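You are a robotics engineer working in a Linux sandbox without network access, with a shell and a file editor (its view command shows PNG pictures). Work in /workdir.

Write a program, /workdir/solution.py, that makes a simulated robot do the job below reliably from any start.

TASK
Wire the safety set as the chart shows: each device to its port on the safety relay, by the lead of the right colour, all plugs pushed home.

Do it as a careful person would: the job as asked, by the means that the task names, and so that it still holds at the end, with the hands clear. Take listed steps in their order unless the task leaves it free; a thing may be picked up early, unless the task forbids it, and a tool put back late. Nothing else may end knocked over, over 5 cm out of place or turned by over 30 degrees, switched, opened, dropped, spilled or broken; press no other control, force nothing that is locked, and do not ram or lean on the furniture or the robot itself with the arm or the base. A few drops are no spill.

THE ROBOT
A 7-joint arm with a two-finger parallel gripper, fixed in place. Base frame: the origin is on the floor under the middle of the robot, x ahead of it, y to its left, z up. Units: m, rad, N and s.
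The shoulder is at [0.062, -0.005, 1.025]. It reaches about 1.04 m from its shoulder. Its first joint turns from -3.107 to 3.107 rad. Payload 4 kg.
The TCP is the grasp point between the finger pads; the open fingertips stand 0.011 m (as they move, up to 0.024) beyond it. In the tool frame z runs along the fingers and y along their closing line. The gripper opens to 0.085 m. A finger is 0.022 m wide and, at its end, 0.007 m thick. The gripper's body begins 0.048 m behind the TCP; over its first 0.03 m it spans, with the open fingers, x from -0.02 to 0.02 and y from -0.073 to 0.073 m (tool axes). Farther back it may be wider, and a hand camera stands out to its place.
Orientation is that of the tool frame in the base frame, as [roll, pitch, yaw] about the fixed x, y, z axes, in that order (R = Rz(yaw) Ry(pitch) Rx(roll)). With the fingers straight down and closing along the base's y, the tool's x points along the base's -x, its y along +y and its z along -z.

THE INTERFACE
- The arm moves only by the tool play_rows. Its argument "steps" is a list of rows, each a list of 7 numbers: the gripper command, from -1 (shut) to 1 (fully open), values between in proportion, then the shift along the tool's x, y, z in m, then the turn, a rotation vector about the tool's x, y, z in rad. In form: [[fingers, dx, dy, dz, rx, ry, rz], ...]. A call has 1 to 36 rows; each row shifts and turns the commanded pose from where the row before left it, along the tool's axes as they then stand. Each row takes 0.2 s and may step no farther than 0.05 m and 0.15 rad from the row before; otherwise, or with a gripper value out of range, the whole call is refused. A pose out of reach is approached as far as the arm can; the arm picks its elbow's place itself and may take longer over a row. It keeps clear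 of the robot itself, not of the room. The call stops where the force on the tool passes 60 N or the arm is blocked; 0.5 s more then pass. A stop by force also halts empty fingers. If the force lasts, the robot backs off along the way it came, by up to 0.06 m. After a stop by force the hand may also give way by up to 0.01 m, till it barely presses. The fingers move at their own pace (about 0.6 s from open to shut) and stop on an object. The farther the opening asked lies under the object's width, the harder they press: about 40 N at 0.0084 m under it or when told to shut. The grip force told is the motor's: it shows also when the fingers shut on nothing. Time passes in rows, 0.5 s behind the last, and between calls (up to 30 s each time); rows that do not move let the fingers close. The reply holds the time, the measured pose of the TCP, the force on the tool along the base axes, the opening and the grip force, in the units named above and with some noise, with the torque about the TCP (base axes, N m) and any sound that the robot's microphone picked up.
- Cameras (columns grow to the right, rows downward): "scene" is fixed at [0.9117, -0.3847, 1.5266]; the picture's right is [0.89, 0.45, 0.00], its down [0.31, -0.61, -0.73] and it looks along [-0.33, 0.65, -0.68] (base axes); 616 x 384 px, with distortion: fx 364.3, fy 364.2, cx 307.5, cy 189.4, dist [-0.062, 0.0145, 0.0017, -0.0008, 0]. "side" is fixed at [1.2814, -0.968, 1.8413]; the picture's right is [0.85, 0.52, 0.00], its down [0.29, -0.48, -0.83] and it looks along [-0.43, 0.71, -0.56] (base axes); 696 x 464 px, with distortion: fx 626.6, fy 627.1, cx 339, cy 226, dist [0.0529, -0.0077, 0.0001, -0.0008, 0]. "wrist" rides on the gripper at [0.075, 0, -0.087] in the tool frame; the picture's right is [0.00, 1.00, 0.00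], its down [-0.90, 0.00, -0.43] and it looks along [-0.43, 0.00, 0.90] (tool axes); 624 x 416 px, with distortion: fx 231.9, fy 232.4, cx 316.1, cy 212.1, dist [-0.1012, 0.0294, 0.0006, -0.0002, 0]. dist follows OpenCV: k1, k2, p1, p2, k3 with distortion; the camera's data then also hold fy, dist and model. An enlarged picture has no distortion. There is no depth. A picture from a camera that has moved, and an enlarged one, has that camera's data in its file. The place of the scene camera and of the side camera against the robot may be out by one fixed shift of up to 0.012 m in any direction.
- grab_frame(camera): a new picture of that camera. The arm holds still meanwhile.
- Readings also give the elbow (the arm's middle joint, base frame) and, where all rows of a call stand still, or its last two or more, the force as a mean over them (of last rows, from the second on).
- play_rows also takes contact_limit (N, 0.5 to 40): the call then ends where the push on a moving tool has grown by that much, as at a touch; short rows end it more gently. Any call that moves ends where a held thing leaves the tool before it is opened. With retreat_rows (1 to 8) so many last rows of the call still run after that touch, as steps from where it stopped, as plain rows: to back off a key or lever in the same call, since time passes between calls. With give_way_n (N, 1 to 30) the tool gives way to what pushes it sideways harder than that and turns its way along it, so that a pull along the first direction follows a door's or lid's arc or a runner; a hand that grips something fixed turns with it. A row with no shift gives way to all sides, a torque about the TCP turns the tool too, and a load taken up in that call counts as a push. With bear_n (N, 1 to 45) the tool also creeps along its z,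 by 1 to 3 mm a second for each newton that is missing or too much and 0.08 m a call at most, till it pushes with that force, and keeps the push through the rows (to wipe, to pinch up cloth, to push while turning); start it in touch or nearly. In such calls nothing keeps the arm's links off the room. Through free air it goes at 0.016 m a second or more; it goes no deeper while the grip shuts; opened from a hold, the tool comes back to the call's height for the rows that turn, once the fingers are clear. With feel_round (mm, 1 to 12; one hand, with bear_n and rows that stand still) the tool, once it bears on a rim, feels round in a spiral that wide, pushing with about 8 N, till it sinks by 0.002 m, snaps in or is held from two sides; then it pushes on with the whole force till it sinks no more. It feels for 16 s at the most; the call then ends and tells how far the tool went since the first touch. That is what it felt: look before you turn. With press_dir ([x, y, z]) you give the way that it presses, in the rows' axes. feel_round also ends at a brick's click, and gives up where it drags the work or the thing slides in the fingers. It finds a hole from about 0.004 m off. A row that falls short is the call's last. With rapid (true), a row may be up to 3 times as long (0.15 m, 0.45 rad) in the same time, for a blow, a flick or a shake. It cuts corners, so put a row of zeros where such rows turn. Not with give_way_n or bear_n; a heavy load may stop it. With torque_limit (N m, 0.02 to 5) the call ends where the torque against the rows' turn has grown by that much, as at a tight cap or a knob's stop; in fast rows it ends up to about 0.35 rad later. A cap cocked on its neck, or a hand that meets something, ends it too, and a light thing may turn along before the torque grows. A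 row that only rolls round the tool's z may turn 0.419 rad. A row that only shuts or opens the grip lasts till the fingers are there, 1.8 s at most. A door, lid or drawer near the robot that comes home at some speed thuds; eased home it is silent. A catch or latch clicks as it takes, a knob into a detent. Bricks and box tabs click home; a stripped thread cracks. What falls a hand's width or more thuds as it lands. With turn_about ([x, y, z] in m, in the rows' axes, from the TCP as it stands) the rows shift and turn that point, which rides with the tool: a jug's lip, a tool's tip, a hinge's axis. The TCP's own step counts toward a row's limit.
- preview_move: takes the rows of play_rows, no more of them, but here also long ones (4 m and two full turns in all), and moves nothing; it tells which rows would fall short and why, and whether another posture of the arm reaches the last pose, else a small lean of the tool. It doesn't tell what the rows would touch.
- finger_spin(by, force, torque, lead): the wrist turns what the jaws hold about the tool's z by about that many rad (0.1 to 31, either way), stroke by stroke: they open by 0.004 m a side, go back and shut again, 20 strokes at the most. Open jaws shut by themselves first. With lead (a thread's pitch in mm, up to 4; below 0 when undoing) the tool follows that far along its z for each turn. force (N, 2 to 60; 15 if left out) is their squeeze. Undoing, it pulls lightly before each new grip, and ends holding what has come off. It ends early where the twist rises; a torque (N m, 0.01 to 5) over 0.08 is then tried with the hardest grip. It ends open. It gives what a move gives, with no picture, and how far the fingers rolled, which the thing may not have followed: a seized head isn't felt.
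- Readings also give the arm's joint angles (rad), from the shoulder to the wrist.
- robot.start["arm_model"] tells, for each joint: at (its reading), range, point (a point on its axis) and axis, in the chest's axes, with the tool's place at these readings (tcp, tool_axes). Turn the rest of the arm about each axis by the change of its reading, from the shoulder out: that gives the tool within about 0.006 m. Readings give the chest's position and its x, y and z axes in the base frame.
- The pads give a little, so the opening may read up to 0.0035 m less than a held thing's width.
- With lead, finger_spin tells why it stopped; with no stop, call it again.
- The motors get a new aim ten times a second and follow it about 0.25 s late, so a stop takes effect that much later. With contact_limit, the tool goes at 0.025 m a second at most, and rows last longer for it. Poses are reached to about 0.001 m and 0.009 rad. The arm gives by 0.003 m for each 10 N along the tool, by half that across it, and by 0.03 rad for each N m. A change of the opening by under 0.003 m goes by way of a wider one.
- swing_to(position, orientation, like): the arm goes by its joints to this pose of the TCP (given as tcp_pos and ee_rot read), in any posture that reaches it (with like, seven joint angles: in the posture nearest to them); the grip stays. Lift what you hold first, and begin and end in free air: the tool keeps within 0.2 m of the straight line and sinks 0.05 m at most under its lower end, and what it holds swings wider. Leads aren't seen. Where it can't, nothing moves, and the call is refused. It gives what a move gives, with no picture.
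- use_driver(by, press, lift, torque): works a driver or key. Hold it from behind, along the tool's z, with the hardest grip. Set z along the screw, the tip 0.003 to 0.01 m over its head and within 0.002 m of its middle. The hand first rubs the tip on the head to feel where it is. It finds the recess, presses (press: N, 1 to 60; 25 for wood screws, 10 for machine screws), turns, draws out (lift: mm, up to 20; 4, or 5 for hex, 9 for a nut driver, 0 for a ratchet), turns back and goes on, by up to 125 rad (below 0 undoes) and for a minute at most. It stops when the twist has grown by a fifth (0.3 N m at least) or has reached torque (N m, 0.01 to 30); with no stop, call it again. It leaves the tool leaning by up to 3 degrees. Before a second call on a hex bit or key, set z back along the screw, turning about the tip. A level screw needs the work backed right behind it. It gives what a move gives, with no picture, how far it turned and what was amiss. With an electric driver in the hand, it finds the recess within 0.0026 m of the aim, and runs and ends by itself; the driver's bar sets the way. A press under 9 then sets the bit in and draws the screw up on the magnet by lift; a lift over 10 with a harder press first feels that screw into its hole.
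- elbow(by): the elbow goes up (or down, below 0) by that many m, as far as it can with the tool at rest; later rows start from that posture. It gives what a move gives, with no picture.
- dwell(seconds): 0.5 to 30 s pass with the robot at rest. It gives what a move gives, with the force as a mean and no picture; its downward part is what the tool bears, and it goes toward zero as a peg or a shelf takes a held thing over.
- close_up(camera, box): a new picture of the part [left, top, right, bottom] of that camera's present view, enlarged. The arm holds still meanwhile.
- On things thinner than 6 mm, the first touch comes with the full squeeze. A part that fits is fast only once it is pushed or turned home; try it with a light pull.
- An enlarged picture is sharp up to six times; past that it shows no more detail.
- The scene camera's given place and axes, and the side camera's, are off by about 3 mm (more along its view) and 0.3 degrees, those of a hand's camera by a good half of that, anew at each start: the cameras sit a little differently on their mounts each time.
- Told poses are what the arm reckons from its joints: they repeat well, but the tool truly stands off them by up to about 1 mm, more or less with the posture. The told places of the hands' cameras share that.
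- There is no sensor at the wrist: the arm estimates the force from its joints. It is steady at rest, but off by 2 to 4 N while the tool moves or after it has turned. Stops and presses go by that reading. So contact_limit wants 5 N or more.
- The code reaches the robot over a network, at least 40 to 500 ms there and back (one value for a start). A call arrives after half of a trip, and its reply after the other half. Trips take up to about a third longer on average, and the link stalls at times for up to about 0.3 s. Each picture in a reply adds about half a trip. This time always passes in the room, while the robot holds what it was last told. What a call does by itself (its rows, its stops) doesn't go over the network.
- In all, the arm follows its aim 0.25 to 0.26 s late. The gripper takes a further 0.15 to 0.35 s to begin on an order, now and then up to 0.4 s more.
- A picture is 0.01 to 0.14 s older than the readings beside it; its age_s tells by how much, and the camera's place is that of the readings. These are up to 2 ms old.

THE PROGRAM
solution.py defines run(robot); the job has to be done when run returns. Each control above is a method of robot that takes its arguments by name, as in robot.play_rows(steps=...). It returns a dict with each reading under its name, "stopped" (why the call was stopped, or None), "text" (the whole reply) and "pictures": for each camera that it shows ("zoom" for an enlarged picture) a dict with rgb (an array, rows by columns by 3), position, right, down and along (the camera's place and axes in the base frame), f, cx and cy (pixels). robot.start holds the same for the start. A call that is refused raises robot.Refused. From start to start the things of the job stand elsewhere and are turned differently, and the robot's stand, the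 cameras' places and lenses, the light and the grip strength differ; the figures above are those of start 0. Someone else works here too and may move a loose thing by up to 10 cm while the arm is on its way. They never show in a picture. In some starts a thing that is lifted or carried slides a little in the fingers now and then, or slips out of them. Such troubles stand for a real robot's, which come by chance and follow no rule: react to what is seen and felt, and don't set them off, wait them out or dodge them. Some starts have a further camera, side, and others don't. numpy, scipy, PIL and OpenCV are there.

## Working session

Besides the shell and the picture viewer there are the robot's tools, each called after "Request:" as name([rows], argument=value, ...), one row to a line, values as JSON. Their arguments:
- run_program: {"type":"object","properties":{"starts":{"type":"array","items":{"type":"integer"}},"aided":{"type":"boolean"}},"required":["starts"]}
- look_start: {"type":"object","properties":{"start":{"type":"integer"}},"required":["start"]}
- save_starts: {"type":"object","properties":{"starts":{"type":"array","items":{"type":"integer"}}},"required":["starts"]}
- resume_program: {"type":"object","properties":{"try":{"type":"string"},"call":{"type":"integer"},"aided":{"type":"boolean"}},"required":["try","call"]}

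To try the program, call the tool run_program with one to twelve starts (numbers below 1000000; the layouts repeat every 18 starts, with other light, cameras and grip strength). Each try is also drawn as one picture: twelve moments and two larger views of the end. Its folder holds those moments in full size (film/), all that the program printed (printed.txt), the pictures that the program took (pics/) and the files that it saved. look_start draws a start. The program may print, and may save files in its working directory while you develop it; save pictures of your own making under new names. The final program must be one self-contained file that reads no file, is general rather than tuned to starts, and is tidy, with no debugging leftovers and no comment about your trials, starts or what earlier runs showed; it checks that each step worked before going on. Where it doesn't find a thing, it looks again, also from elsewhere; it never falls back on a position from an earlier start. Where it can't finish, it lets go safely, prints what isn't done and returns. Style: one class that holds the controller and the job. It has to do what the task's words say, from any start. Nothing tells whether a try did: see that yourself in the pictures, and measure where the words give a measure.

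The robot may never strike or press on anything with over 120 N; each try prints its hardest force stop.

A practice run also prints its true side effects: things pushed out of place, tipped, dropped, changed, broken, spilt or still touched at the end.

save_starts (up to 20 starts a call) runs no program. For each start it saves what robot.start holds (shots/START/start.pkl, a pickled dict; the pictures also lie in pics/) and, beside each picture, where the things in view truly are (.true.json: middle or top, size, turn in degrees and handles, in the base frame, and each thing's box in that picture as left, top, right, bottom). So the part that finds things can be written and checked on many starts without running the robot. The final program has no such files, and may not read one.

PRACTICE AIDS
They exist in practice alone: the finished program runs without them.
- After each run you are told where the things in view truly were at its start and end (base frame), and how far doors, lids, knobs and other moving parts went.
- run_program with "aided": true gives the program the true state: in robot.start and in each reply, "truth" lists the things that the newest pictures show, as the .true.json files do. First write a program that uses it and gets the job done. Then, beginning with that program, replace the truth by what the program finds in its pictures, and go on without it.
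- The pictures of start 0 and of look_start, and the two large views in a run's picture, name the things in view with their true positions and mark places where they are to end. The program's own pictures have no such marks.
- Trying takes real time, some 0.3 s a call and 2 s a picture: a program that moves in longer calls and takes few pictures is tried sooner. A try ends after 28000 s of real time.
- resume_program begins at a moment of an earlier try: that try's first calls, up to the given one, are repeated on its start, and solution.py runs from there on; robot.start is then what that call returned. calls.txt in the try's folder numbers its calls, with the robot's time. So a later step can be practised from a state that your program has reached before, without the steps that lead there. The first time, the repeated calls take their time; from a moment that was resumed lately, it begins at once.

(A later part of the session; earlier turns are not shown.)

```bash
cd /workdir; cat src/00_head.py src/05_dev.py src/10_geom.py src/60_class.py
```

```text
"""Wires the safety set as its chart shows.

The program finds the rack of devices, reads the chart, and then takes the leads one by one:
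it grips a plug, lays the lead out in front of the rack, pushes the plug into its relay port,
and does the same with the other plug at the device.

Most places are in the rack's frame: the origin is on the table under the relay's middle port,
x points into the rack, y along it to the left and z up. Lengths are in metres.
"""
from collections import Counter, namedtuple
from itertools import product

import cv2
import numpy as np
from scipy import ndimage
from scipy.optimize import least_squares, linear_sum_assignment, minimize
from scipy.spatial.transform import Rotation

# The rack: sockets along its face, and its parts as boxes (x0, x1, y0, y1, top).
PORT_Y = (0.072, 0.036, 0.0, -0.036, -0.072)
DEVICE_Y = (0.212, 0.142, -0.142, -0.210, -0.278)
SOCKET_Z = 0.038
RELAY_LENGTH, RELAY_DEPTH, RACK_TOP = 0.200, 0.094, 0.058
RACK_BOXES = ((0.0, 0.094, -0.100, 0.100, 0.060), (0.0, 0.084, -0.308, 0.242, 0.060),
              (-0.006, 0.100, -0.316, 0.250, 0.004),
              (0.050, 0.080, 0.126, 0.158, 0.182), (0.050, 0.080, 0.196, 0.228, 0.182),
              (0.046, 0.080, -0.164, -0.120, 0.092), (0.040, 0.080, -0.230, -0.190, 0.122),
              (0.035, 0.084, -0.303, -0.253, 0.097))
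BENCH = (-0.24, 0.39, -0.655, 0.585)
USUAL_BENCH_HEIGHT = 0.75
LANDING_X, LEAD_LENGTH, LAID_LENGTH, LEAD_DROP, ARCH_DEPTH = -0.10, 0.384, 0.32, 0.40, 0.16
LAYING_PATH = ((0.0, 0.98), (0.10, 0.95), (0.25, 0.90), (0.42, 0.82), (0.75, 0.62), (0.92, 0.42))
SEARCH_SPOTS = ((0.0, 0.40), (0.0, -0.44), (-0.12, 0.0), (0.17, 0.22), (0.14, -0.26), (0.12, 0.0))

# The chart: a leaning board with a row for each device (name, coloured bar, port number).
CHART_LEAN, CHART_WIDTH, CHART_HEIGHT = np.radians(60), 0.42, 0.305
CHART_ROWS = (0.207, 0.163, 0.118, 0.074, 0.030)
CHART_NAME, CHART_BAR, CHART_NUMBER = (-0.205, -0.036), (-0.030, 0.118), (0.128, 0.179)

# A plug, measured forwards from the middle of its coloured body, and its cable.
PLUG_RADIUS, NUT_RADIUS, PIN_RADIUS, CABLE_RADIUS = 0.0075, 0.0080, 0.0039, 0.0021
PLUG_Z, BOOT_RADII = 0.0078, (0.0043, 0.00345)
BOOT_END, BODY_END, NUT_END, PIN_END = -0.0245, 0.0135, 0.0226, 0.0336

# The arm, and the hand as boxes in the tool frame (x0, x1, half width, whether it widens with the opening, z0, z1).
UPPER_ARM, FOREARM, TOOL_LENGTH = 0.4208, 0.3144, 0.3095
WRIST_REACH = (0.262, 0.726)
WRIST_BEND, UPPER_ARM_RISE, ELBOW_SWING = 1.93, 1.41, 0.75
ROLL_RANGE = 2.6
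FINGERTIP, PAD_HALF_WIDTH, FINGER_THICKNESS = 0.024, 0.011, 0.007
HAND_BOXES = ((-0.011, 0.011, 0.007, True, -0.013, 0.024), (-0.007, 0.007, 0.0135, True, -0.020, 0.0175),
              (-0.014, 0.014, 0.029, True, -0.040, -0.017), (-0.019, 0.019, 0.056, False, -0.050, -0.022),
              (-0.020, 0.020, 0.068, False, -0.100, -0.050), (-0.052, 0.040, 0.038, False, -0.130, -0.075),
              (0.040, 0.097, 0.046, False, -0.130, -0.084), (-0.048, 0.076, 0.048, False, -0.200, -0.130),
              (-0.048, 0.048, 0.048, False, -0.340, -0.200))

# Finger openings, the gaps read on nothing and on a plug's body, and heights of the TCP.
FULL_OPENING, CATCHING_OPENING, PLUG_OPENING, CABLE_OPENING, SOCKET_OPENING = 0.085, 0.038, 0.028, 0.022, 0.022
EMPTY_GAP, PLUG_GAPS = 0.0012, (0.0125, 0.018)
HOLD_DEPTH, LOW_Z, SAFE_Z, HANG_Z = 0.017, 0.095, 0.31, 0.45
PLUG_TILTS, LEAST_PLUG_OPENING = (0.0, 0.1, 0.2, 0.3, 0.4), 0.020
CABLE_TILTS = (0.0, 0.15, -0.15, 0.3, -0.3, 0.45, -0.45, 0.6, -0.6, 0.8, -0.8, -1.0)
SWING_ROWS, STROKE, MOST_STROKES, LONGEST_TAIL, WALK_ROOM = 6, 0.025, 13, 0.15, 0.08

# Seconds from a look over the bench, and from a close look, till the fingers have shut.
REACH_TIME, GRIP_TIME = 9.0, 4.5
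MOST_STEPS = 40

HUES = {"red": (340, 10), "orange": (10, 34), "yellow": (34, 70), "green": (95, 175), "blue": (195, 250)}
UP = np.array([0.0, 0.0, 1.0])

# A grip on a plug or a stretch of cable, with the fingers swung along it (tilt) and across it (roll).
# Along the cable, the nearest plug lies ahead of it by tail. The lead curls back on a plug's left (1) or right (-1).
# The fingertips stay above the bench by floor. Once taken, it holds the part at a depth beyond the TCP.
Grip = namedtuple("Grip", "part opening tilt roll tail curl floor")
Hold = namedtuple("Hold", "depth tilt tail")


def self_log(*a):
    np.set_printoptions(precision=4, suppress=True, linewidth=250)
    with open('log.txt', 'a') as f: print(*a, file=f)


DEV_LIMIT = 2200


# ---------------------------------------------------------------- geometry

def turn_z(angle):
    return cv2.Rodrigues(angle * UP)[0]


def heading(yaw, pitch=0.0):
    """Unit vector with the given compass angle and rise."""
    return np.array([np.cos(yaw) * np.cos(pitch), np.sin(yaw) * np.cos(pitch), np.sin(pitch)])


def tool_axes(yaw, swing_x=0.0, swing_y=0.0):
    """Fingers down and hand camera looking towards yaw; then the fingertips swung along x and y by those angles."""
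    return cv2.Rodrigues(np.array([swing_y, -swing_x, 0.0]))[0] @ turn_z(yaw) @ np.diag([-1.0, 1.0, -1.0])


def wrap(angle):
    return (angle + np.pi) % (2 * np.pi) - np.pi


def box_corners(box):
    x0, x1, y0, y1, top = box
    return np.array([[x, y, z] for x in (x0, x1) for y in (y0, y1) for z in (0.0, top)])


def project(view, points):
    """Pixel places of points; NaN for those behind the camera or far outside its field."""
    q = (np.asarray(points) - view["eye"]) @ view["axes"].T
    depth = np.where(q[..., 2] > 1e-3, q[..., 2], np.nan)
    x, y = q[..., 0] / depth, q[..., 1] / depth
    if "dist" in view:
        k1, k2, p1, p2, k3 = view["dist"]
        r2 = np.where(x * x + y * y < 4.0, x * x + y * y, np.nan)
        k = 1 + r2 * (k1 + r2 * (k2 + r2 * k3))
        x, y = x * k + 2 * p1 * x * y + p2 * (r2 + 2 * x * x), y * k + p1 * (r2 + 2 * y * y) + 2 * p2 * x * y
    return np.stack([view["cx"] + view["f"] * x, view["cy"] + view.get("fy", view["f"]) * y], -1)


def rays(view, pixels):
    """Unit lines of sight through pixels."""
    pixels = np.asarray(pixels, float)
    xy = (pixels - [view["cx"], view["cy"]]) / [view["f"], view.get("fy", view["f"])]
    if "dist" in view:
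        xy = cv2.undistortPoints(xy.reshape(-1, 1, 2), np.eye(3), np.array(view["dist"], float)).reshape(xy.shape)
    lines = xy @ view["axes"][:2] + view["axes"][2]
    return lines / np.linalg.norm(lines, axis=-1, keepdims=True)


def on_plane(view, pixels, point, normal=UP):
    lines = rays(view, pixels)
    return view["eye"] + lines * ((np.asarray(point) - view["eye"]) @ normal / (lines @ normal))[..., None]


def sample(view, points, image=None):
    """The picture (or an image of its size) as it falls on a grid of points; zero outside it."""
    pixels = np.nan_to_num(project(view, points), nan=-9.0).astype(np.float32)
    return cv2.remap(view["rgb"] if image is None else image, pixels[..., 0], pixels[..., 1], cv2.INTER_LINEAR)


def grid(origin, down, right, rows, columns):
    """Points origin + i * down + j * right."""
    i, j = np.mgrid[:rows, :columns]
    return np.asarray(origin) + i[..., None] * np.asarray(down) + j[..., None] * np.asarray(right)


def disc(radius):
    return cv2.getStructuringElement(cv2.MORPH_ELLIPSE, (2 * int(radius) + 1,) * 2)


# ---------------------------------------------------------------- colours

def white_balance(rgb):
    """Channel gains that make the greyish part of a picture grey."""
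    pixels = rgb.reshape(-1, 3)[::7].astype(np.float32)
    pixels = pixels[pixels.sum(1) > np.percentile(pixels.sum(1), 40)]
    shares = pixels / pixels.mean(1, keepdims=True)
    greyish = np.ptp(shares, axis=1) < 0.3
    return 1 / np.median(shares[greyish] if greyish.sum() > 100 else shares, axis=0)


def colour_mask(rgb, colour, saturation=0.4):
    hue, sat, value = cv2.split(cv2.cvtColor(rgb, cv2.COLOR_RGB2HSV))
    low, high = HUES[colour]
    return (((hue - low) % 360 < (high - low) % 360) & (sat > saturation) & (value * sat > 0.05)).astype(np.uint8)


def tint(rgb, colour):
    """How strongly each pixel shows the colour."""
    hue, saturation, value = cv2.split(cv2.cvtColor(rgb, cv2.COLOR_RGB2HSV))
    low, high = HUES[colour]
    half = (high - low) % 360 / 2
    off_hue = np.abs((hue - low - half + 180) % 360 - 180)
    return saturation * value * np.clip((half + 6 - off_hue) / 6, 0, 1)


class Wiring:
    """The robot's controller and the wiring job."""

    def __init__(self, robot):
        self.robot = robot
        self.start = self.reading = robot.start
        self.origin, self.axes = np.zeros(3), np.eye(3)
        self.opening = FULL_OPENING
        self.gains = {name: white_balance(p["rgb"]) for name, p in robot.start["pictures"].items()}
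        self.lens = robot.start["pictures"]["wrist"]
        position, axes = self.tool()
        self.mount = (axes.T @ (self.lens["position"] - position),
                      np.array([self.lens[k] for k in ("right", "down", "along")]) @ axes)
        self.mount_error = np.zeros(3)
        self.face_views = {}
        self.chart = None
        self.sockets = {}
        self.seated = {}
        self.maps, self.in_sight, self.speeds = {}, {}, {}
        self.hold = Hold(HOLD_DEPTH, 0.0, 0.0)
        self.last_pick = np.zeros(2)
        self.bad_grips = []
        self.curls, self.landings, self.setbacks = Counter(), Counter(), Counter()

    # ------------------------------------------------------------ frames and pictures

    def tool(self):
        """The tool's place and axes as last read."""
        axes = Rotation.from_euler("xyz", self.reading["ee_rot"]).as_matrix()
        return (self.reading["tcp_pos"] - self.origin) @ self.axes, self.axes.T @ axes

    def shoulder(self):
        start = self.start
        return (np.add(start["chest position"], [*start["arm_model"]["point"][0][:2], 0]) - self.origin) @ self.axes

    def distance(self, place):
        """How far out from the shoulder a place is."""
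        return np.linalg.norm(np.asarray(place)[:2] - self.shoulder()[:2])

    def shift_frame(self, shift, turn=0.0):
        """Moves the working frame's origin to shift and turns the frame about the vertical."""
        self.origin, self.axes = self.origin + self.axes @ shift, self.axes @ turn_z(turn)

    def view(self, picture, camera):
        """A picture with balanced colours and its camera's place in the working frame."""
        view = {k: picture[k] for k in ("f", "fy", "cx", "cy", "dist") if k in picture}
        view["rgb"] = np.asarray(picture["rgb"], np.float32) * (self.gains[camera] / 255).astype(np.float32)
        view["eye"] = (picture["position"] - self.origin) @ self.axes
        view["axes"] = np.array([picture[k] for k in ("right", "down", "along")]) @ self.axes
        if camera == "wrist":
            view["tool_axes"] = self.tool()[1]
            view["eye"] += view["tool_axes"] @ self.mount_error
            view["tool"], view["opening"] = self.tool(), self.reading["finger_gap"]  # DEV
        self.dump(view)  # DEV
        return view

    def look(self, camera="wrist"):
        return self.view(self.robot.grab_frame(camera=camera)["pictures"][camera], camera)

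    def look_closely(self, points):
        """An enlarged hand-camera picture that holds the points."""
        position, axes = self.tool()
        now = dict(self.lens, eye=position + axes @ (self.mount[0] + self.mount_error), axes=self.mount[1] @ axes.T)
        size = np.array(self.lens["rgb"].shape[1::-1])
        pixels = np.clip(np.nan_to_num(project(now, points)), 0, size)
        low, high = pixels.min(0), pixels.max(0)
        span = size * np.clip(((high - low) / size).max(), 1 / 6, 0.95)
        corner = np.clip((low + high - span) / 2, 0, size - span)
        box = [int(v) for v in (*corner, *(corner + span))]
        return self.view(self.robot.close_up(camera="wrist", box=box)["pictures"]["zoom"], "wrist")

    # ------------------------------------------------------------ motion

    def bearing(self, position):
        offset = np.asarray(position)[:2] - self.shoulder()[:2]
        return np.arctan2(offset[1], offset[0])

    def middle_yaw(self, position):
        """The hand's yaw at which the last joint is about mid-range."""
        return self.bearing(position) + 0.1 + (0.8 - self.distance(position)) * (2.4 - 3.6 * position[2])

    def pose(self, position, yaw, tilt=0.0):
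        """A tool pose (x, y, z, yaw, swing along x and y), its yaw counted within the last joint's range."""
        middle = self.middle_yaw(position)
        return np.array([*position, middle + wrap(yaw - middle), *tilt * heading(yaw)[:2]])

    def present_pose(self):
        position, axes = self.tool()
        swing = axes[:2, 2] / np.sinc(np.arccos(np.clip(-axes[2, 2], -1, 1)) / np.pi)
        upright = tool_axes(0, *swing).T @ axes
        return self.pose(position, np.arctan2(upright[0, 1], upright[1, 1])) + [0, 0, 0, 0, *swing]

    def reaches(self, pose, roll=ROLL_RANGE + 0.15):
        """Whether the arm can take a pose with the elbow in its place and the upper arm well off the vertical."""
        axes = tool_axes(*pose[3:])
        span = pose[:3] - TOOL_LENGTH * axes[:, 2] - self.shoulder()
        length, bearing = np.linalg.norm(span), np.arctan2(span[1], span[0])
        if not WRIST_REACH[0] < length < WRIST_REACH[1]:
            return False
        rise = np.arcsin(span[2] / length)
        corner = np.arccos((UPPER_ARM ** 2 + length ** 2 - FOREARM ** 2) / (2 * UPPER_ARM * length))
        aside = np.cos(ELBOW_SWING) * heading(bearing, rise + np.pi / 2) + np.sin(ELBOW_SWING) * heading(bearing - np.pi / 2)
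        x, y, z = (span - UPPER_ARM * (np.cos(corner) * span / length + np.sin(corner) * aside)) @ axes / FOREARM
        return rise + corner < UPPER_ARM_RISE and z > np.cos(WRIST_BEND) and abs(np.arctan2(y, -x)) <= roll

    def leaned(self, pose):
        """The pose, with the hand turned and the fingertips swung out or in as little as it takes to reach it.

        A high pose is also kept far enough out for that.
        """
        outwards, pose = heading(self.bearing(pose)), pose.copy()
        pose[:3] += max(0.0, np.interp(pose[2], (0.25, 0.31, 0.35, 0.45), (0.15, 0.25, 0.31, 0.39)) - self.distance(pose)) * outwards
        pose[3] = np.clip(pose[3], *self.middle_yaw(pose) + np.array([-ROLL_RANGE, ROLL_RANGE]))
        options = (pose + [0, 0, 0, 0, *side * lean * outwards[:2]] for lean in np.arange(0, 1.2, 0.02) for side in (1, -1))
        return next((option for option in options if self.reaches(option, np.pi)), pose)

    def play(self, poses, still=1, **options):
        """Runs through (position, axes) poses in rows of lawful length; returns whether the last one was reached."""
        fingers = float(np.clip(2 * self.opening / FULL_OPENING - 1, -1, 1))
        rows, (position, axes) = [], self.tool()
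        for next_position, next_axes in poses:
            shift, turn = next_position - position, Rotation.from_matrix(axes.T @ next_axes).as_rotvec()
            count = int(max(np.linalg.norm(shift) / 0.048, np.linalg.norm(turn) / 0.145)) + 1
            for _ in range(count):
                rows.append([fingers, *(shift @ axes / count).tolist(), *(turn / count).tolist()])
                axes = axes @ Rotation.from_rotvec(turn / count).as_matrix()
            position = next_position
        rows += [[fingers, 0, 0, 0, 0, 0, 0]] * still
        for first in range(0, len(rows), 36):
            self.reading = self.robot.play_rows(steps=rows[first:first + 36], **options)
            self.trace(position if first + 36 >= len(rows) else None)  # DEV
            if self.reading["stopped"] or "out of reach" in self.reading["text"]:
                return False
        return True

    def go(self, *targets, step=0.04, gently=False, **options):
        """Moves through poses in straight lines, leaning the tool where the arm needs that.

        Gently, the path is averaged over one swing of a hanging lead, which then stays calm.
        """
        path = self.present_pose()[None]
        for target in map(self.leaned, targets):
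            change = target - path[-1]
            count = int(max(np.linalg.norm(change[:3]), 0.3 * np.linalg.norm(change[3:])) / step) + 1
            path = np.vstack([path, np.linspace(path[-1], target, count + 1)[1:]])
        if gently:
            path = np.pad(path, ((SWING_ROWS - 1,), (0,)), "edge")
            path = np.lib.stride_tricks.sliding_window_view(path, SWING_ROWS, 0).mean(2)
        return self.play([(pose[:3], tool_axes(*pose[3:])) for pose in map(self.leaned, path[1:])], **options)

    def slide(self, shift, **options):
        return self.go(self.present_pose() + [*shift, 0, 0, 0], **options)

    def elbow_swing(self):
        """By what angle the elbow is swung to the right round the arm's line, and how high over that line it can get."""
        position, axes = self.tool()
        wrist = position - TOOL_LENGTH * axes[:, 2]
        right = heading(self.bearing(wrist) - np.pi / 2)
        up = np.cross(right, wrist - self.shoulder()) / np.linalg.norm(wrist - self.shoulder())
        elbow = (self.reading["elbow"] - self.origin) @ self.axes - self.shoulder()
        return np.arctan2(elbow @ right, elbow @ up), np.hypot(elbow @ right, elbow @ up) * up[2]

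    def set_elbow(self):
        """Brings the elbow back to its place once it has drifted, unless it has crossed over."""
        swing, highest = self.elbow_swing()
        if swing > 0.05 and abs(swing - ELBOW_SWING) > 0.3:
            self.reading = self.robot.elbow(by=float(highest * (np.cos(ELBOW_SWING) - np.cos(swing))))
            self.trace()  # DEV
            self.log('  elbow', round(swing, 2), round(self.elbow_swing()[0], 2))  # DEV

    def rise(self):
        """Goes up to the safe height, and takes the working posture anew if the elbow or the wrist has crossed over."""
        if self.tool()[0][2] < SAFE_Z - 0.01:
            self.slide([0, 0, SAFE_Z - self.tool()[0][2]], still=0)
        if self.tool()[0][2] > SAFE_Z - 0.05 and (self.elbow_swing()[0] < 0.05 or self.reading["joint angles"][5] > 0):
            self.log('  FLIP', self.reading["t"])  # DEV
            self.flip_wrist(self.bearing(self.tool()[0]))

    def travel(self, target):
        """Takes the empty hand up to the safe height, across to above the target, and down to it."""
        self.rise()
        arrived = self.tool()[0][2] > SAFE_Z - 0.05 and self.go(target + [0, 0, max(0.0, SAFE_Z - target[2]), 0, 0, 0])
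        self.set_elbow()
        return arrived and (target[2] >= SAFE_Z or self.go(target))

    def set_fingers(self, opening):
        self.opening = opening
        self.play([], still=4)

    def arm_pose(self, joints):
        """The tool's place and axes in the base frame at the given joint angles."""
        model = self.start["arm_model"]
        rotation, shift = np.eye(3), np.array(self.start["chest position"])
        for point, axis, change in zip(np.array(model["point"]), np.array(model["axis"]), np.subtract(joints, model["at"])):
            turn = Rotation.from_rotvec(axis * change).as_matrix()
            rotation, shift = rotation @ turn, shift + rotation @ (point - turn @ point)
        return rotation @ model["tcp"] + shift, rotation @ np.array(model["tool_axes"]).T

    def flip_wrist(self, bearing):
        """Turns the wrist over, so that the last joint is mid-range when the camera is on the robot's side."""
        for wrist in ([0.55, 0.25, 2.6], [0.55 - np.pi, -0.25, 2.6 - np.pi]):
            joints = [bearing - 0.6, 0.1, -0.7, 1.85, *wrist]
            position, axes = self.arm_pose(joints)
            self.reading = self.robot.swing_to(position=position.tolist(), like=joints,
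                                               orientation=Rotation.from_matrix(axes).as_euler("xyz").tolist())
            self.trace()  # DEV
        position = self.tool()[0]
        self.play([(position, tool_axes(*self.pose(position, self.bearing(position), 0.8)[3:]))])
```

```bash
cd /workdir; cat src/64_grip.py
```

```text
    # ------------------------------------------------------------ keeping track of the leads

    def solids(self):
        """The corners of everything that stands on the bench."""
        plugs = [(BOOT_END - NUT_END, 0, y - NUT_RADIUS, y + NUT_RADIUS, SOCKET_Z + NUT_RADIUS) for y in self.seated]
        return [box_corners(box) for box in (*RACK_BOXES, *plugs)] + ([] if self.chart is None else [chart_corners(self.chart)])

    def filled(self, colour):
        return [y for y in self.sockets[colour] if y in self.seated]

    def ends(self, colour):
        """A lead's sockets, the filled one first."""
        return sorted(self.sockets[colour], key=lambda y: y not in self.seated)

    def is_home(self, y):
        return self.seated.get(y, 1.0) < 0.002

    def place(self, colour):
        """Where a lead was last seen or put."""
        return middle_of(self.maps[colour]) if colour in self.maps else np.array(SEARCH_SPOTS[0])

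    def note(self, colour, corners):
        """Notes the area in which a lead should now be lying."""
        self.maps[colour] = blank_map()
        fill(self.maps[colour], np.clip(np.asarray(corners)[:, :2], BENCH[::2], np.subtract(BENCH[1::2], 0.001)))

    def nearness(self, colour):
        return nearness_map(self.maps[other] for other in self.maps if other != colour)

    def look_over(self, spot):
        """Surveys the leads from above a spot of the bench, or from as near to it as the arm reaches."""
        yaw, foot = self.bearing(spot), np.array([*spot[:2], SAFE_Z])
        for back in np.arange(0.06, 0.6, 0.02):
            tilt = max(0.0, np.arctan2(back, 0.38) - 0.2)
            pose = self.pose(foot - (back - 0.075 * np.cos(tilt) - 0.087 * np.sin(tilt)) * heading(yaw), yaw, tilt)
            if self.distance(pose) < 0.5 or self.reaches(pose):
                break
        self.travel(pose)
        return self.survey(spot)

    def survey(self, spot):
        """Maps the leads from where the hand is; keeps and returns the maps of those sought at the spot or seen whole."""
        self.in_sight, self.speeds, kept = lead_maps(self.look(), self.solids()), {}, {}
        for colour, lead_map in self.in_sight.items():
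            sought = colour not in self.maps or np.linalg.norm(self.place(colour) - spot) < 0.1
            if lead_map.sum() > 400 if sought else lead_map.sum() > 2500 and np.linalg.norm(middle_of(lead_map) - spot) < 0.3:
                self.maps[colour] = kept[colour] = lead_map
        return kept

    def watch(self, spot):
        """Surveys twice from above a spot, to tell which loose leads are sliding and how fast; returns those seen."""
        before, then = self.look_over(spot), self.reading["t"]
        self.reading = self.robot.dwell(seconds=0.5)
        self.survey(spot)
        seen = [colour for colour in before if self.in_sight[colour].sum() > 400]
        for colour in seen:
            if not self.filled(colour):
                shift = shift_between(before[colour], self.in_sight[colour])
                if np.linalg.norm(shift) > 0.0025:
                    self.speeds[colour] = shift / (self.reading["t"] - then)
        self.log('watch', self.dumps, self.reading["t"], np.round(spot, 2), list(before), self.speeds or '')  # DEV
        return seen

    def sliding_lead(self):
        """Checks on the loose leads, first where the hand last took hold; returns one that is sliding away, if any."""
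        unchecked = [colour for colour in self.sockets if not self.filled(colour)]
        while unchecked:
            unchecked.sort(key=lambda colour: np.linalg.norm(self.place(colour) - self.last_pick))
            seen = self.watch(self.place(unchecked[0]))
            unchecked = [colour for colour in unchecked[1:] if colour not in seen]
            if self.speeds:
                return max(self.speeds, key=lambda colour: self.distance(self.place(colour) + 30 * self.speeds[colour]))
        return None

    def find_lead(self, colour):
        """Brings a lead into sight, from a new side after each setback; returns whether it was found."""
        aside = min(self.setbacks[colour], 2) * 0.04 * heading(2.4 * self.setbacks[colour])[:2]
        if colour in self.speeds or colour in self.watch(self.place(colour) + aside):
            return True
        self.maps.pop(colour, None)
        return any(colour in self.look_over(spot) for spot in SEARCH_SPOTS) and colour in self.watch(self.place(colour))

    # ------------------------------------------------------------ gripping a lead

    def grip_pose(self, grip):
        """The tool pose that takes the grip's part with the fingertips just above the bench."""
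        part = grip.part
        pose = self.pose(part[:3], part[3], grip.tilt) + [0, 0, 0, 0, *grip.roll * heading(part[3] + np.pi / 2)[:2]]
        axes = tool_axes(*pose[3:])
        overhang = np.abs(axes[2, :2]) @ [PAD_HALF_WIDTH, grip.opening / 2 + FINGER_THICKNESS]
        pose[:3] -= max(HOLD_DEPTH, FINGERTIP + (0.95 * part[2] - grip.floor - overhang) / axes[2, 2]) * axes[:, 2]
        return pose

    def fits(self, grip, heights):
        """Whether the arm reaches the grip, with the hand clear of all that stands on the bench on its way down."""
        pose = self.grip_pose(grip)
        if not self.reaches(pose) or abs(pose[3] - self.middle_yaw(pose)) > ROLL_RANGE:
            return False
        hand, way = hand_points(grip.opening), np.linspace(pose, self.leaned(pose + [0, 0, SAFE_Z - pose[2], 0, 0, 0]), 9)[:5]
        return all(np.all(points[:, 2] > map_at(heights, points) - 0.002) for points in (at[:3] + hand @ tool_axes(*at[3:]).T for at in way))

    def best_grip(self, options, margins):
        """The cheapest of the (cost, grip) options that fits and hasn't failed twice; or None."""
        for margin in margins:
            heights = height_map(self.solids(), margin)
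            for _, grip in sorted(options, key=lambda option: option[0]):
                if sum(np.linalg.norm(grip.part[:2] - bad) < 0.012 for bad in self.bad_grips) < 2 and self.fits(grip, heights):
                    return grip
        return None

    def find_grip(self, colour):
        """The best grip on a free plug of the lead or, failing that, on its cable; or None."""
        if not self.find_lead(colour):
            return None
        own = moved(self.in_sight[colour], REACH_TIME * self.speeds.get(colour, 0))
        others = clutter_map(moved(self.in_sight[other], REACH_TIME * self.speeds.get(other, 0)) for other in HUES if other != colour)
        plugs = find_plugs(own)
        if colour in self.speeds:
            options = cable_grips(loose_trail(own, plugs), own, others, CATCHING_OPENING, CABLE_TILTS)
            return self.best_grip([(cost + 0.2 * self.distance(grip.part), grip) for cost, grip in options], [0.018, 0.007])
        if self.filled(colour):
            options = cable_grips(tethered_trail(own, self.filled(colour)[0]), own, others, PLUG_OPENING, PLUG_TILTS)
            options = [(cost, grip) for cost, grip in options if 0 < grip.tail < LONGEST_TAIL and grip.opening > LEAST_PLUG_OPENING]
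            return self.best_grip([*plug_grips(plugs, own, others), *shallow_grips(plugs), *options], [0.004])
        options = [(cost + self.best_landing(colour, grip.curl)[0], grip) for cost, grip in plug_grips(plugs, own, others)]
        options += [(cost + 3, grip) for cost, grip in cable_grips(loose_trail(own, plugs), own, others, PLUG_OPENING, CABLE_TILTS)]
        return self.best_grip([(cost + 0.2 * self.distance(grip.part), grip) for cost, grip in options], [0.007])

    def sight_part(self, colour, grip):
        """Where the grip's part will be when the fingers shut, by a look from close by; or None."""
        part, slide = grip.part, GRIP_TIME * self.speeds.get(colour, np.zeros(2))
        view = self.look_closely(part[:3] - [*slide, 0] + (0.06 if grip.tail else 0.045) * np.array([heading(angle) for angle in range(6)]))
        found = (find_cable if grip.tail else find_plugs)(moved(lead_maps(view, self.solids())[colour], slide))
        seen = min(found, key=lambda seen: np.linalg.norm(seen[:2] - part[:2]), default=None)
        if seen is None or np.linalg.norm(seen[:2] - part[:2]) > (0.025 if grip.tail else 0.012):
            self.log('  not there', self.dumps, seen)  # DEV
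            return None
        if grip.tail:
            return np.array([*seen[:3], part[3] + np.clip(wrap(2 * (seen[3] - part[3])) / 2, -0.05, 0.05), 0.0])
        seen, fit = fit_plug(view, colour, seen, np.array([0.005, 0.005, 0.005, 0.1, 0.1]))
        self.log('  fit', self.dumps, seen, round(fit, 2))  # DEV
        if fit < 0.5 or abs(wrap(seen[3] - part[3])) > 0.4:
            return None
        return np.array([*(seen[:2] - 0.0005 * heading(seen[3])[:2]), max(seen[2] - 0.001, PLUG_Z), *seen[3:]])

    def pick(self, colour, grip):
        """Takes a planned grip; returns whether the fingers hold the lead."""
        self.log('pick', self.reading["t"], colour, grip.part[:4], *np.round(grip[1:], 3))  # DEV
        self.opening, self.last_pick = grip.opening, grip.part[:2]
        self.bad_grips.append(grip.part[:2])
        seen = self.sight_part(colour, grip) if self.travel(self.grip_pose(grip) + [0, 0, 0.04, 0, 0, 0]) else None
        if seen is None:
            return False
        pose = self.grip_pose(grip._replace(part=seen))
        self.hold = Hold(np.linalg.norm(pose[:3] - seen[:3]), grip.tilt, grip.tail)
        if self.go(pose + [0, 0, 0.018, 0, 0, 0]) and self.go(pose, step=0.005, contact_limit=10):
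            self.set_fingers(0.0)
            if not grip.tail:
                taken = self.holds_plug()
            else:
                taken = self.reel_in(colour, grip.opening, MOST_STROKES, 1.0) if self.filled(colour) else self.holds_any()
            if taken:
                return True
        self.log('  missed', self.reading["finger_gap"])  # DEV
        self.set_fingers(grip.opening)
        self.slide([0, 0, 0.05])
        return False

    def sight_held(self, colour):
        """The pose of the plug in the fingers (None if it isn't made out), and the picture that shows it."""
        (position, axes), (depth, tilt, _) = self.tool(), self.hold
        guess = np.array([*position + depth * axes[:, 2], self.present_pose()[3], np.arcsin(-axes[2, 0]) - tilt])
        ahead = np.array([*heading(guess[3]), 0, 0])
        view = self.look_closely([(guess + shift * ahead)[:3] for shift in (-0.035, 0.062)])
        plug, fit = None, 0.6
        for shift in (0.0, 0.004, -0.004, 0.008, -0.008, 0.012, 0.016, 0.020):
            found = fit_plug(view, colour, guess + shift * ahead, np.array([0.006, 0.006, 0.0006, 0.03, 0.015]), held=True)
            plug, fit = max((plug, fit), found, key=lambda option: option[1])
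            if fit > 0.9:
                break
        self.log('  held', self.dumps, None if plug is None else np.round(np.r_[(plug - guess)[:3] @ turn_z(guess[3]), (plug - guess)[3:]] * 1000, 1), round(fit, 2), 'socket')  # DEV
        return plug, view

    def stroke(self, opening, length, drawn):
        """Shifts the fingers' hold ahead by a length; the share drawn of it moves the lead, and the rest the hand."""
        axes, fingers = self.tool()[1], 2 * opening / FULL_OPENING - 1
        ahead, up = length * heading(self.present_pose()[3]) @ axes, 0.002 * UP @ axes
        rows = [(-1, (up - drawn * ahead) / 2)] * 2 + [(fingers, 0 * up), (fingers, ahead - up), (fingers, 0 * up)] + [(-1, 0 * up)] * 3
        self.reading = self.robot.play_rows(steps=[[float(grip), *shift.tolist(), 0, 0, 0] for grip, shift in rows])
        self.trace()  # DEV
        self.log('  stroke', self.reading["finger_gap"])  # DEV

    def reel_in(self, colour, opening, strokes, drawn):
        """Works along the held lead on the bench, stroke by stroke; returns whether the fingers got to the plug's middle."""
        for left in range(strokes, -1, -1):
            length, position = STROKE, self.tool()[0]
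            if not self.holds_any() or self.reading["stopped"]:
                break
            if self.reading["finger_gap"] > PLUG_GAPS[0]:
                self.hold = Hold((position[2] - PLUG_Z) / np.cos(self.hold.tilt), self.hold.tilt, 0.0)
                plug = self.sight_held(colour)[0]
                position = position + self.hold.depth * self.tool()[1][:, 2]
                length = STROKE / 2 if plug is None else (plug[:3] - position) @ heading(plug[3])
                if -0.004 < length < (0.005 if left else 0.010):
                    return True
            if left:
                self.stroke(opening, length, drawn)
        return False

    def regrip(self, colour):
        """Sets the held lead down and takes its plug anew, upright, without letting the lead out from between the fingers."""
        tail, floor = self.hold.tail, self.present_pose() * [1, 1, 0, 1, 0, 0] + (FINGERTIP + 0.0005) * np.eye(6)[2]
        if not (self.holds_any() and 0 <= tail < LONGEST_TAIL):
            return False
        self.log('  regrip', round(tail, 3))  # DEV
        self.go(floor, step=0.005, contact_limit=8)
        self.set_fingers(PLUG_OPENING)
        if not self.go(floor, step=0.005, contact_limit=8):
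            return False
        self.set_fingers(0.0)
        self.hold = Hold(HOLD_DEPTH, 0.0, tail)
        return self.reel_in(colour, PLUG_OPENING, int((tail + WALK_ROOM) / (0.75 * STROKE)), 0.25)

    def holds_plug(self):
        return not self.hold.tail and PLUG_GAPS[0] < self.reading["finger_gap"] < PLUG_GAPS[1]

    def holds_any(self):
        return self.opening == 0.0 and EMPTY_GAP < self.reading["finger_gap"] < PLUG_GAPS[1]
```

```bash
cd /workdir; cat src/66_wire.py src/90_dev.py src/95_job.py
```

```text
    # ------------------------------------------------------------ laying a lead out

    def lift_clear(self):
        """Lifts the held lead straight up till it hangs free, and carries it round the rack's end to the front."""
        here = self.present_pose()
        x, y = here[:2] - max(0.0, self.distance(here) - 0.78) * heading(self.bearing(here))[:2]
        way = [here + [0, 0, max(0.0, SAFE_Z - here[2]), 0, 0, 0], np.array([max(x, -0.14), y, HANG_Z, *here[3:]])]
        if x > -0.05:
            y = y if x < -0.02 else max(y, 0.33) if y > 0 else min(y, -0.40)
            way += [np.array([x, y, HANG_Z, *here[3:]]), np.array([LANDING_X, y, HANG_Z, *here[3:]])]
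        return self.go(*way, gently=True) and self.holds_any()

    def lay_out(self, finish, yaw, end=None):
        """Lets the hanging lead's end down and draws it towards yaw up to the finish, so that it trails and lies still.

        The fingers then go on to the pose end, or down to the bench.
        """
        self.set_elbow()
        drop = LEAD_DROP - abs(self.hold.tail)
        foot = self.pose([*finish[:2], 0.0], yaw + np.pi * (self.hold.tail < 0), self.hold.tilt)
        way = [foot + [*drop * (along - 1) * heading(yaw)[:2], drop * height, 0, 0, 0] for along, height in LAYING_PATH]
        above = np.array([*way[0][:2], HANG_Z, *way[0][3:]])
        return (self.go(np.array([min(above[0], LANDING_X), *above[1:]]), above, way[0], step=0.045, gently=True, still=3)
                and self.go(*way[1:], foot + [0, 0, 0.05, 0, 0, 0] if end is None else end, step=0.025, gently=True))

    def let_go(self, colour):
        """Opens the fingers, on the bench if they hold something, and rises."""
        here = self.present_pose()
        if self.holds_any():
            self.slide([0, 0, min(0.0, 0.03 - here[2])], step=0.005, contact_limit=8)
        elif here[2] > 0.03:
            self.log('  lost', self.reading["t"], here[:3])  # DEV
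            self.note(colour, [here])
        self.set_fingers(PLUG_OPENING)
        self.slide([0, 0, 0.05], step=0.02)

    def park(self, colour):
        """Lays the held lead out where there is room for it, and for the hand to go on to its plug."""
        tail = self.hold.tail
        if not self.lift_clear():
            return False
        self.hold = self.hold._replace(tilt=0.0)
        nearness, crowded, heights = self.nearness(colour), height_map(self.solids(), 0.04), height_map(self.solids(), 0.015)
        walk = tail + WALK_ROOM if 0 <= tail < LONGEST_TAIL else 0.0
        lengths, options = np.linspace(abs(tail) - LEAD_DROP - 0.05, max(walk, 0.06), 30)[:, None], []
        for x, y, yaw in product((-0.12, -0.08, -0.04, 0.0), np.arange(-0.52, 0.47, 0.03), np.linspace(0.5, 1.5, 9) * np.pi):
            strip = [x, y, PLUG_Z] + lengths * heading(yaw)
            if np.all((strip[:, :2] > np.add(BENCH[::2], 0.05)) & (strip[:, :2] < np.subtract(BENCH[1::2], 0.05))) and not map_at(crowded, strip).any():
                near = map_at(nearness, strip)
                cost = near.max() + near.mean() + near[-10:].max() + 0.3 * abs(y - self.tool()[0][1]) + self.distance(strip[0])
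                options.append((cost, np.array([x, y, PLUG_Z, yaw, 0.0]), strip))
        for cost, end, strip in sorted(options, key=lambda option: option[0]):
            places = [end + [*along * heading(end[3]), np.pi * (tail < 0), 0] for along in (-0.06, 0.0, walk / 2, walk)]
            if all(self.fits(Grip(place, PLUG_OPENING, 0.0, 0.0, 0.0, 0.0, 0.0), heights) for place in places):
                self.log('park', self.reading["t"], colour, end[:2], round(end[3], 2), round(cost, 2))  # DEV
                self.note(colour, strip[4:])
                return self.lay_out(end, end[3])
        return False

    def lay_aside(self, colour):
        """Brings the held plug of a lead whose other end is in over a bare spot of the bench."""
        first, second = self.ends(colour)
        nearness, (x, y, _, *turn) = self.nearness(colour), self.present_pose()
        spots = [self.pose([BOOT_END - NUT_END, first, LOW_Z] + length * heading(yaw), yaw)
                 for length, yaw in product((0.28, 0.25, 0.22), np.sign(second - first) * np.linspace(1.7, 2.2, 8))]
        spot = min(spots, key=lambda spot: map_at(nearness, spot) + 3 * abs(spot[0] - LANDING_X) + 2 * (not self.reaches(spot)))
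        self.log('  aside', spot[:2])  # DEV
        return self.go(np.array([min(x, -0.05), y, LOW_Z, *turn]), spot, spot - [0, 0, 0.045, 0, 0, 0], step=0.015)

    def best_landing(self, colour, curl):
        """The way to start on a lead that leaves its free plug the most room: (cost, x, socket's y, side).

        Laid out to the side that it curls to, the lead rolls its free plug up to the rack; else off the bench's edge.
        """
        nearness, options = self.nearness(colour), []
        for first, second in (self.sockets[colour], self.sockets[colour][::-1]):
            side = np.sign(second - first)
            for x in LANDING_X + np.arange(-0.04, 0.011, 0.01):
                near = map_at(nearness, [[x, first + side * (LAID_LENGTH + beyond)] for beyond in np.arange(-0.03, 0.17, 0.01)])
                cost = 0.7 * near[:7].max() + 0.3 * near.max() + 3 * abs(x - LANDING_X) + 0.45 * self.landings[first]
                options.append((cost + max(0.0, -curl * side), x, first, side))
        return min(options)

    # ------------------------------------------------------------ plugging in

    def plug_pose(self, place):
        """The tool pose that holds the plug at a place, level and pointing at the rack."""
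        depth, tilt, _ = self.hold
        return self.pose(place - depth * heading(0.0, tilt - np.pi / 2), 0.0, tilt)

    def plug_in(self, colour, y):
        """Pushes the held plug home in the socket at y and lets go of it; returns False if it is still to be let go."""
        self.set_elbow()
        for dither in (0.0, 0.001, -0.001):
            self.go(self.plug_pose([-PIN_END - 0.016, y, SOCKET_Z]), step=0.015)
            plug, view = self.sight_held(colour) if self.holds_plug() else (None, None)
            if plug is None:
                return False
            socket, pixel = np.array([0.0, y, SOCKET_Z]), find_socket(view, y, 0.004)
            if pixel is not None:
                socket = (socket + on_plane(view, pixel, socket, heading(0))) / 2
            position, axes = self.tool()
            level = Rotation.from_euler("zy", [-plug[3], plug[4]]).as_matrix()
            home = socket + [-NUT_END, 0, dither] + level @ (position - plug[:3]), level @ axes
            hand = home[0] + hand_points(2 * PLUG_RADIUS) @ home[1].T
            if abs(plug[4]) > 0.3 or np.any(hand[:, 2] < map_at(height_map(self.solids(), 0.002), hand)):
                return False
            if not all(self.play([(home[0] - [PIN_END - NUT_END + 0.004, 0, 0], home[1])]) for _ in range(2)):
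                return False
            self.slide([PIN_END - NUT_END + 0.010, 0, 0], step=0.002, contact_limit=22)
            short = home[0][0] - self.tool()[0][0]
            self.log('  push', colour, y, 'short', round(short * 1000, 1), 'snap' in self.reading["text"])  # DEV
            if -0.003 < short < 0.0013 and self.holds_plug():
                self.set_fingers(SOCKET_OPENING)
                self.slide([0, 0, LOW_Z - self.tool()[0][2]], step=0.01)
                self.inspect(self.look_closely([[-0.06, y, SOCKET_Z], [0.015, y, SOCKET_Z]]), colour, y)
                if not self.is_home(y):
                    self.inspect(self.look_at_face(y), colour, y)
                return True
            self.slide([short - 0.02, 0, 0], step=0.004)
        return False

    def inspect(self, view, colour, y):
        """Notes how far the plug of that colour stands out of the socket at y, or that it isn't there."""
        home = np.array([-NUT_END, y, SOCKET_Z, 0.0, 0.0])
        plug, fit = max((fit_plug(view, colour, home - [out, 0, 0, 0, 0], np.array([0.01, 0.002, 0.0005, 0.05, 0.03]), held=True)
                         for out in (0.0, 0.006)), key=lambda found: found[1])
        self.log('  inspect', self.dumps, colour, y, np.round((plug - home) * 1000, 1), round(fit, 2))  # DEV
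        self.seated.pop(y, None)
        if fit > 0.65:
            self.seated[y] = home[0] - plug[0]

    def pull_out(self, colour, y):
        """Takes hold of the plug in the socket at y and draws it out."""
        pose = self.pose([-NUT_END - self.seated[y], y, SOCKET_Z + HOLD_DEPTH], 0.0)
        self.opening, self.hold = SOCKET_OPENING, Hold(HOLD_DEPTH, 0.0, 0.0)
        self.log('pull out', self.reading["t"], y)  # DEV
        if self.travel(pose + [0, 0, 0.03, 0, 0, 0]) and self.go(pose, step=0.005, contact_limit=10):
            self.set_fingers(0.0)
            if self.holds_plug() and self.slide([-0.025, 0, 0], step=0.004):
                del self.seated[y]
                return True
        self.set_fingers(SOCKET_OPENING)
        self.slide([0, 0, max(0.0, LOW_Z - self.tool()[0][2])], step=0.01)
        self.inspect(self.look_at_face(y), colour, y)
        return False

    # ------------------------------------------------------------ the job

    def connect_first(self, colour):
        """Lays the held lead out along the rack and plugs its held end in; returns whether that worked."""
        _, x, y, side = self.best_landing(colour, self.curls[colour])
        if not self.lift_clear():
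            return False
        self.log('first', self.reading["t"], colour, round(x, 2), y, side, round(_, 2))  # DEV
        self.landings[y] += 1
        self.note(colour, [[-0.04, y], [x, y], [x, y + side * LAID_LENGTH]])
        return self.lay_out([x, y], -side * np.pi / 2, self.plug_pose([-0.06, y, 0.078])) and self.plug_in(colour, y)

    def connect_second(self, colour):
        """Plugs in the held end of a lead whose other end is in; returns whether that worked."""
        first, second = self.ends(colour)
        self.log('second', self.reading["t"], colour, second)  # DEV
        x, y, _, *turn = self.present_pose()
        way = [np.array([at, y, LOW_Z, *turn]) for at in (x, min(x, -0.06))]
        self.note(colour, [[x, y] for x in (0.0, -ARCH_DEPTH) for y in (first, second)])
        return self.go(*way, self.plug_pose([-0.06, second, 0.078]), step=0.015) and self.plug_in(colour, second)

    def connect(self, colour):
        """Plugs the held lead in, taking it anew on the bench where the hold on it is not fit for that."""
        plug_in, lay_down = (self.connect_second, self.lay_aside) if self.filled(colour) else (self.connect_first, self.park)
        for tries_left in (2, 1, 0):
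            if self.holds_plug() and plug_in(colour):
                return
            if not (self.holds_any() and lay_down(colour) and tries_left and self.regrip(colour)):
                break
        self.let_go(colour)

    def advance(self, colour):
        """Takes hold of a lead and tries to bring one more of its plugs home."""
        filled = self.filled(colour)
        loose = [y for y in filled if not self.is_home(y)]
        grip = None if loose or filled and len(self.bad_grips) > 2 else self.find_grip(colour)
        self.log('grip', self.reading["t"], colour, bool(grip))  # DEV
        if self.pick(colour, grip) if grip else filled and self.pull_out(colour, (loose + filled)[0]):
            self.bad_grips.clear()
            if grip and not filled:
                self.curls[colour] = grip.curl
            self.connect(colour)
        self.speeds = {}

    def urge(self, colour):
        """How much there is to be said for going on with a lead now."""
        turns = -5 * (self.setbacks[colour] // 3)
        if self.filled(colour):
            return turns + 2
        # A lead that lies before the rack, or has no room to spare beyond the others' sockets, comes early.
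        port, device = self.sockets[colour]
        early = (abs(self.place(colour)[1]) < 0.18) - 10 * (abs(port + np.sign(device - port) * LAID_LENGTH) - 0.25)
        # Lifting a lead may set one that it touches sliding, and that had better be the nearer of the two.
        nearness = nearness_map([self.maps.get(colour, blank_map())])
        stirs = any(nearness[self.maps[other] > 0].max() > 0.5 and self.distance(self.place(other)) > self.distance(self.place(colour))
                    for other in self.sockets if other in self.maps and not self.filled(other))
        return turns + early - 0.3 * stirs - self.best_landing(colour, 0)[0]

    def plugs_home(self, colour):
        return sum(map(self.is_home, self.sockets[colour]))

    def unfinished(self):
        return [colour for colour in self.sockets if self.plugs_home(colour) < 2]

    def inspect_all(self):
        self.travel(self.pose([-0.03, 0.0, 0.2], 0.0))
        self.opening = FULL_OPENING
        for middle in (0.177, 0.0, -0.21):
            view = self.look_at_face(middle)
            for colour, sockets in self.sockets.items():
                for y in sockets:
                    if abs(y - middle) < 0.08:
                        self.inspect(view, colour, y)

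    def wire_up(self):
        """Works on the leads till a last look shows every plug home."""
        self.opening, self.maps = PLUG_OPENING, {}
        for spot in SEARCH_SPOTS[:3]:
            self.look_over(spot)
        for _ in range(MOST_STEPS):
            self.truth()  # DEV
            colour = self.sliding_lead() or max(self.unfinished(), key=self.urge)
            self.log('STEP', self.reading["t"], colour, {c: round(self.urge(c), 2) for c in self.unfinished()} if 0 else '')  # DEV
            before = self.plugs_home(colour)
            self.advance(colour)
            self.setbacks[colour] += self.plugs_home(colour) <= before
            if not self.unfinished():
                self.inspect_all()
                if not self.unfinished():
                    return

    dumps = 0
    def dump(self, view, tag=''):
        import pickle
        self.dumps += 1
        v = dict(view, rgb=np.clip(view['rgb'] * 240, 0, 255).astype(np.uint8), origin=self.origin, frame=self.axes, shoulder=self.shoulder(), t=self.reading['t'], seated=dict(self.seated), chart=self.chart)
        v['rgb'] = cv2.imencode('.png', v['rgb'])[1]
        pickle.dump(v, open(f'v{self.dumps:03d}.pkl', 'wb'))

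    def trace(self, aim=None):
        import pickle
        L = self.reading
        if L['t'] > DEV_LIMIT: raise KeyboardInterrupt('dev limit')
        p, R = self.tool()
        extra = [l[:170] for l in L['text'].split('\n') if l.split(':')[0] not in ('t', 'truth', 'tcp_pos', 'ee_rot', 'force', 'ft_torque', 'finger_gap', 'grip_force', 'joint angles', 'elbow', 'chest position', 'chest axes', "joints allow a turn about the tool's z of", 'mean force')]
        self.log('  .', self.dumps, L['t'], np.round(p, 4), 'err', None if aim is None else np.round(1000 * (p - aim), 1), 'ang', np.round(self.present_pose()[3:], 3), 'F', np.round(np.array(L['force']) @ self.axes, 1), 'gap', L['finger_gap'], 'J', np.round(L['joint angles'], 1), *extra)
        with open('states.pkl', 'ab') as f:
            pickle.dump((L['t'], {k: (tuple(v) if k == 'hold' else v) for k, v in self.__dict__.items() if k not in ('robot', 'start', 'lens', 'reading', 'face_views', 'in_sight', 'maps')}), f)
        if not hasattr(self, 'saved'):
            self.saved = True
            pickle.dump(dict(self.start), open('start.pkl', 'wb'))

    def log(self, *a):
        np.set_printoptions(precision=4, suppress=True, linewidth=250)
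        with open('log.txt', 'a') as f: print(*a, file=f)

    def truth(self):
        if not self.start.get('truth'): return
        reply = self.robot.grab_frame(camera='scene')
        self.view(reply['pictures']['scene'], 'scene')
        T = reply.get('truth') or []
        T = T['things'] if isinstance(T, dict) else T
        self.log('T', self.dumps, self.reading['t'], *[t['name'][0] + '%.2f,%.2f' % tuple(((np.array(t['centre']) - self.origin) @ self.axes)[:2]) for t in T if t['name'].endswith(' plug')])

    def run(self):
        try:
            self.find_rack()
            self.calibrate()
            self.sockets = self.find_wiring()
            self.wire_up()
        except (RuntimeError, self.robot.Refused) as error:
            print("Stopped:", error)
        except BaseException as error:  # DEV
            import traceback; self.log(traceback.format_exc()[-900:])  # DEV
            return print("dev stop", repr(error)[:80], self.unfinished())  # DEV
        self.set_fingers(PLUG_OPENING)
        self.slide([0, 0, max(0.0, SAFE_Z - self.tool()[0][2])])
        self.truth()  # DEV
        self.log('END', self.reading["t"], self.unfinished(), dict(self.setbacks))  # DEV
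        if not self.sockets:
            print("Nothing is wired.")
        elif self.unfinished():
            print("Not wired:", ", ".join(self.unfinished()))
        else:
            print("All leads are wired and pushed home.")


def run(robot):
    Wiring(robot).run()
```

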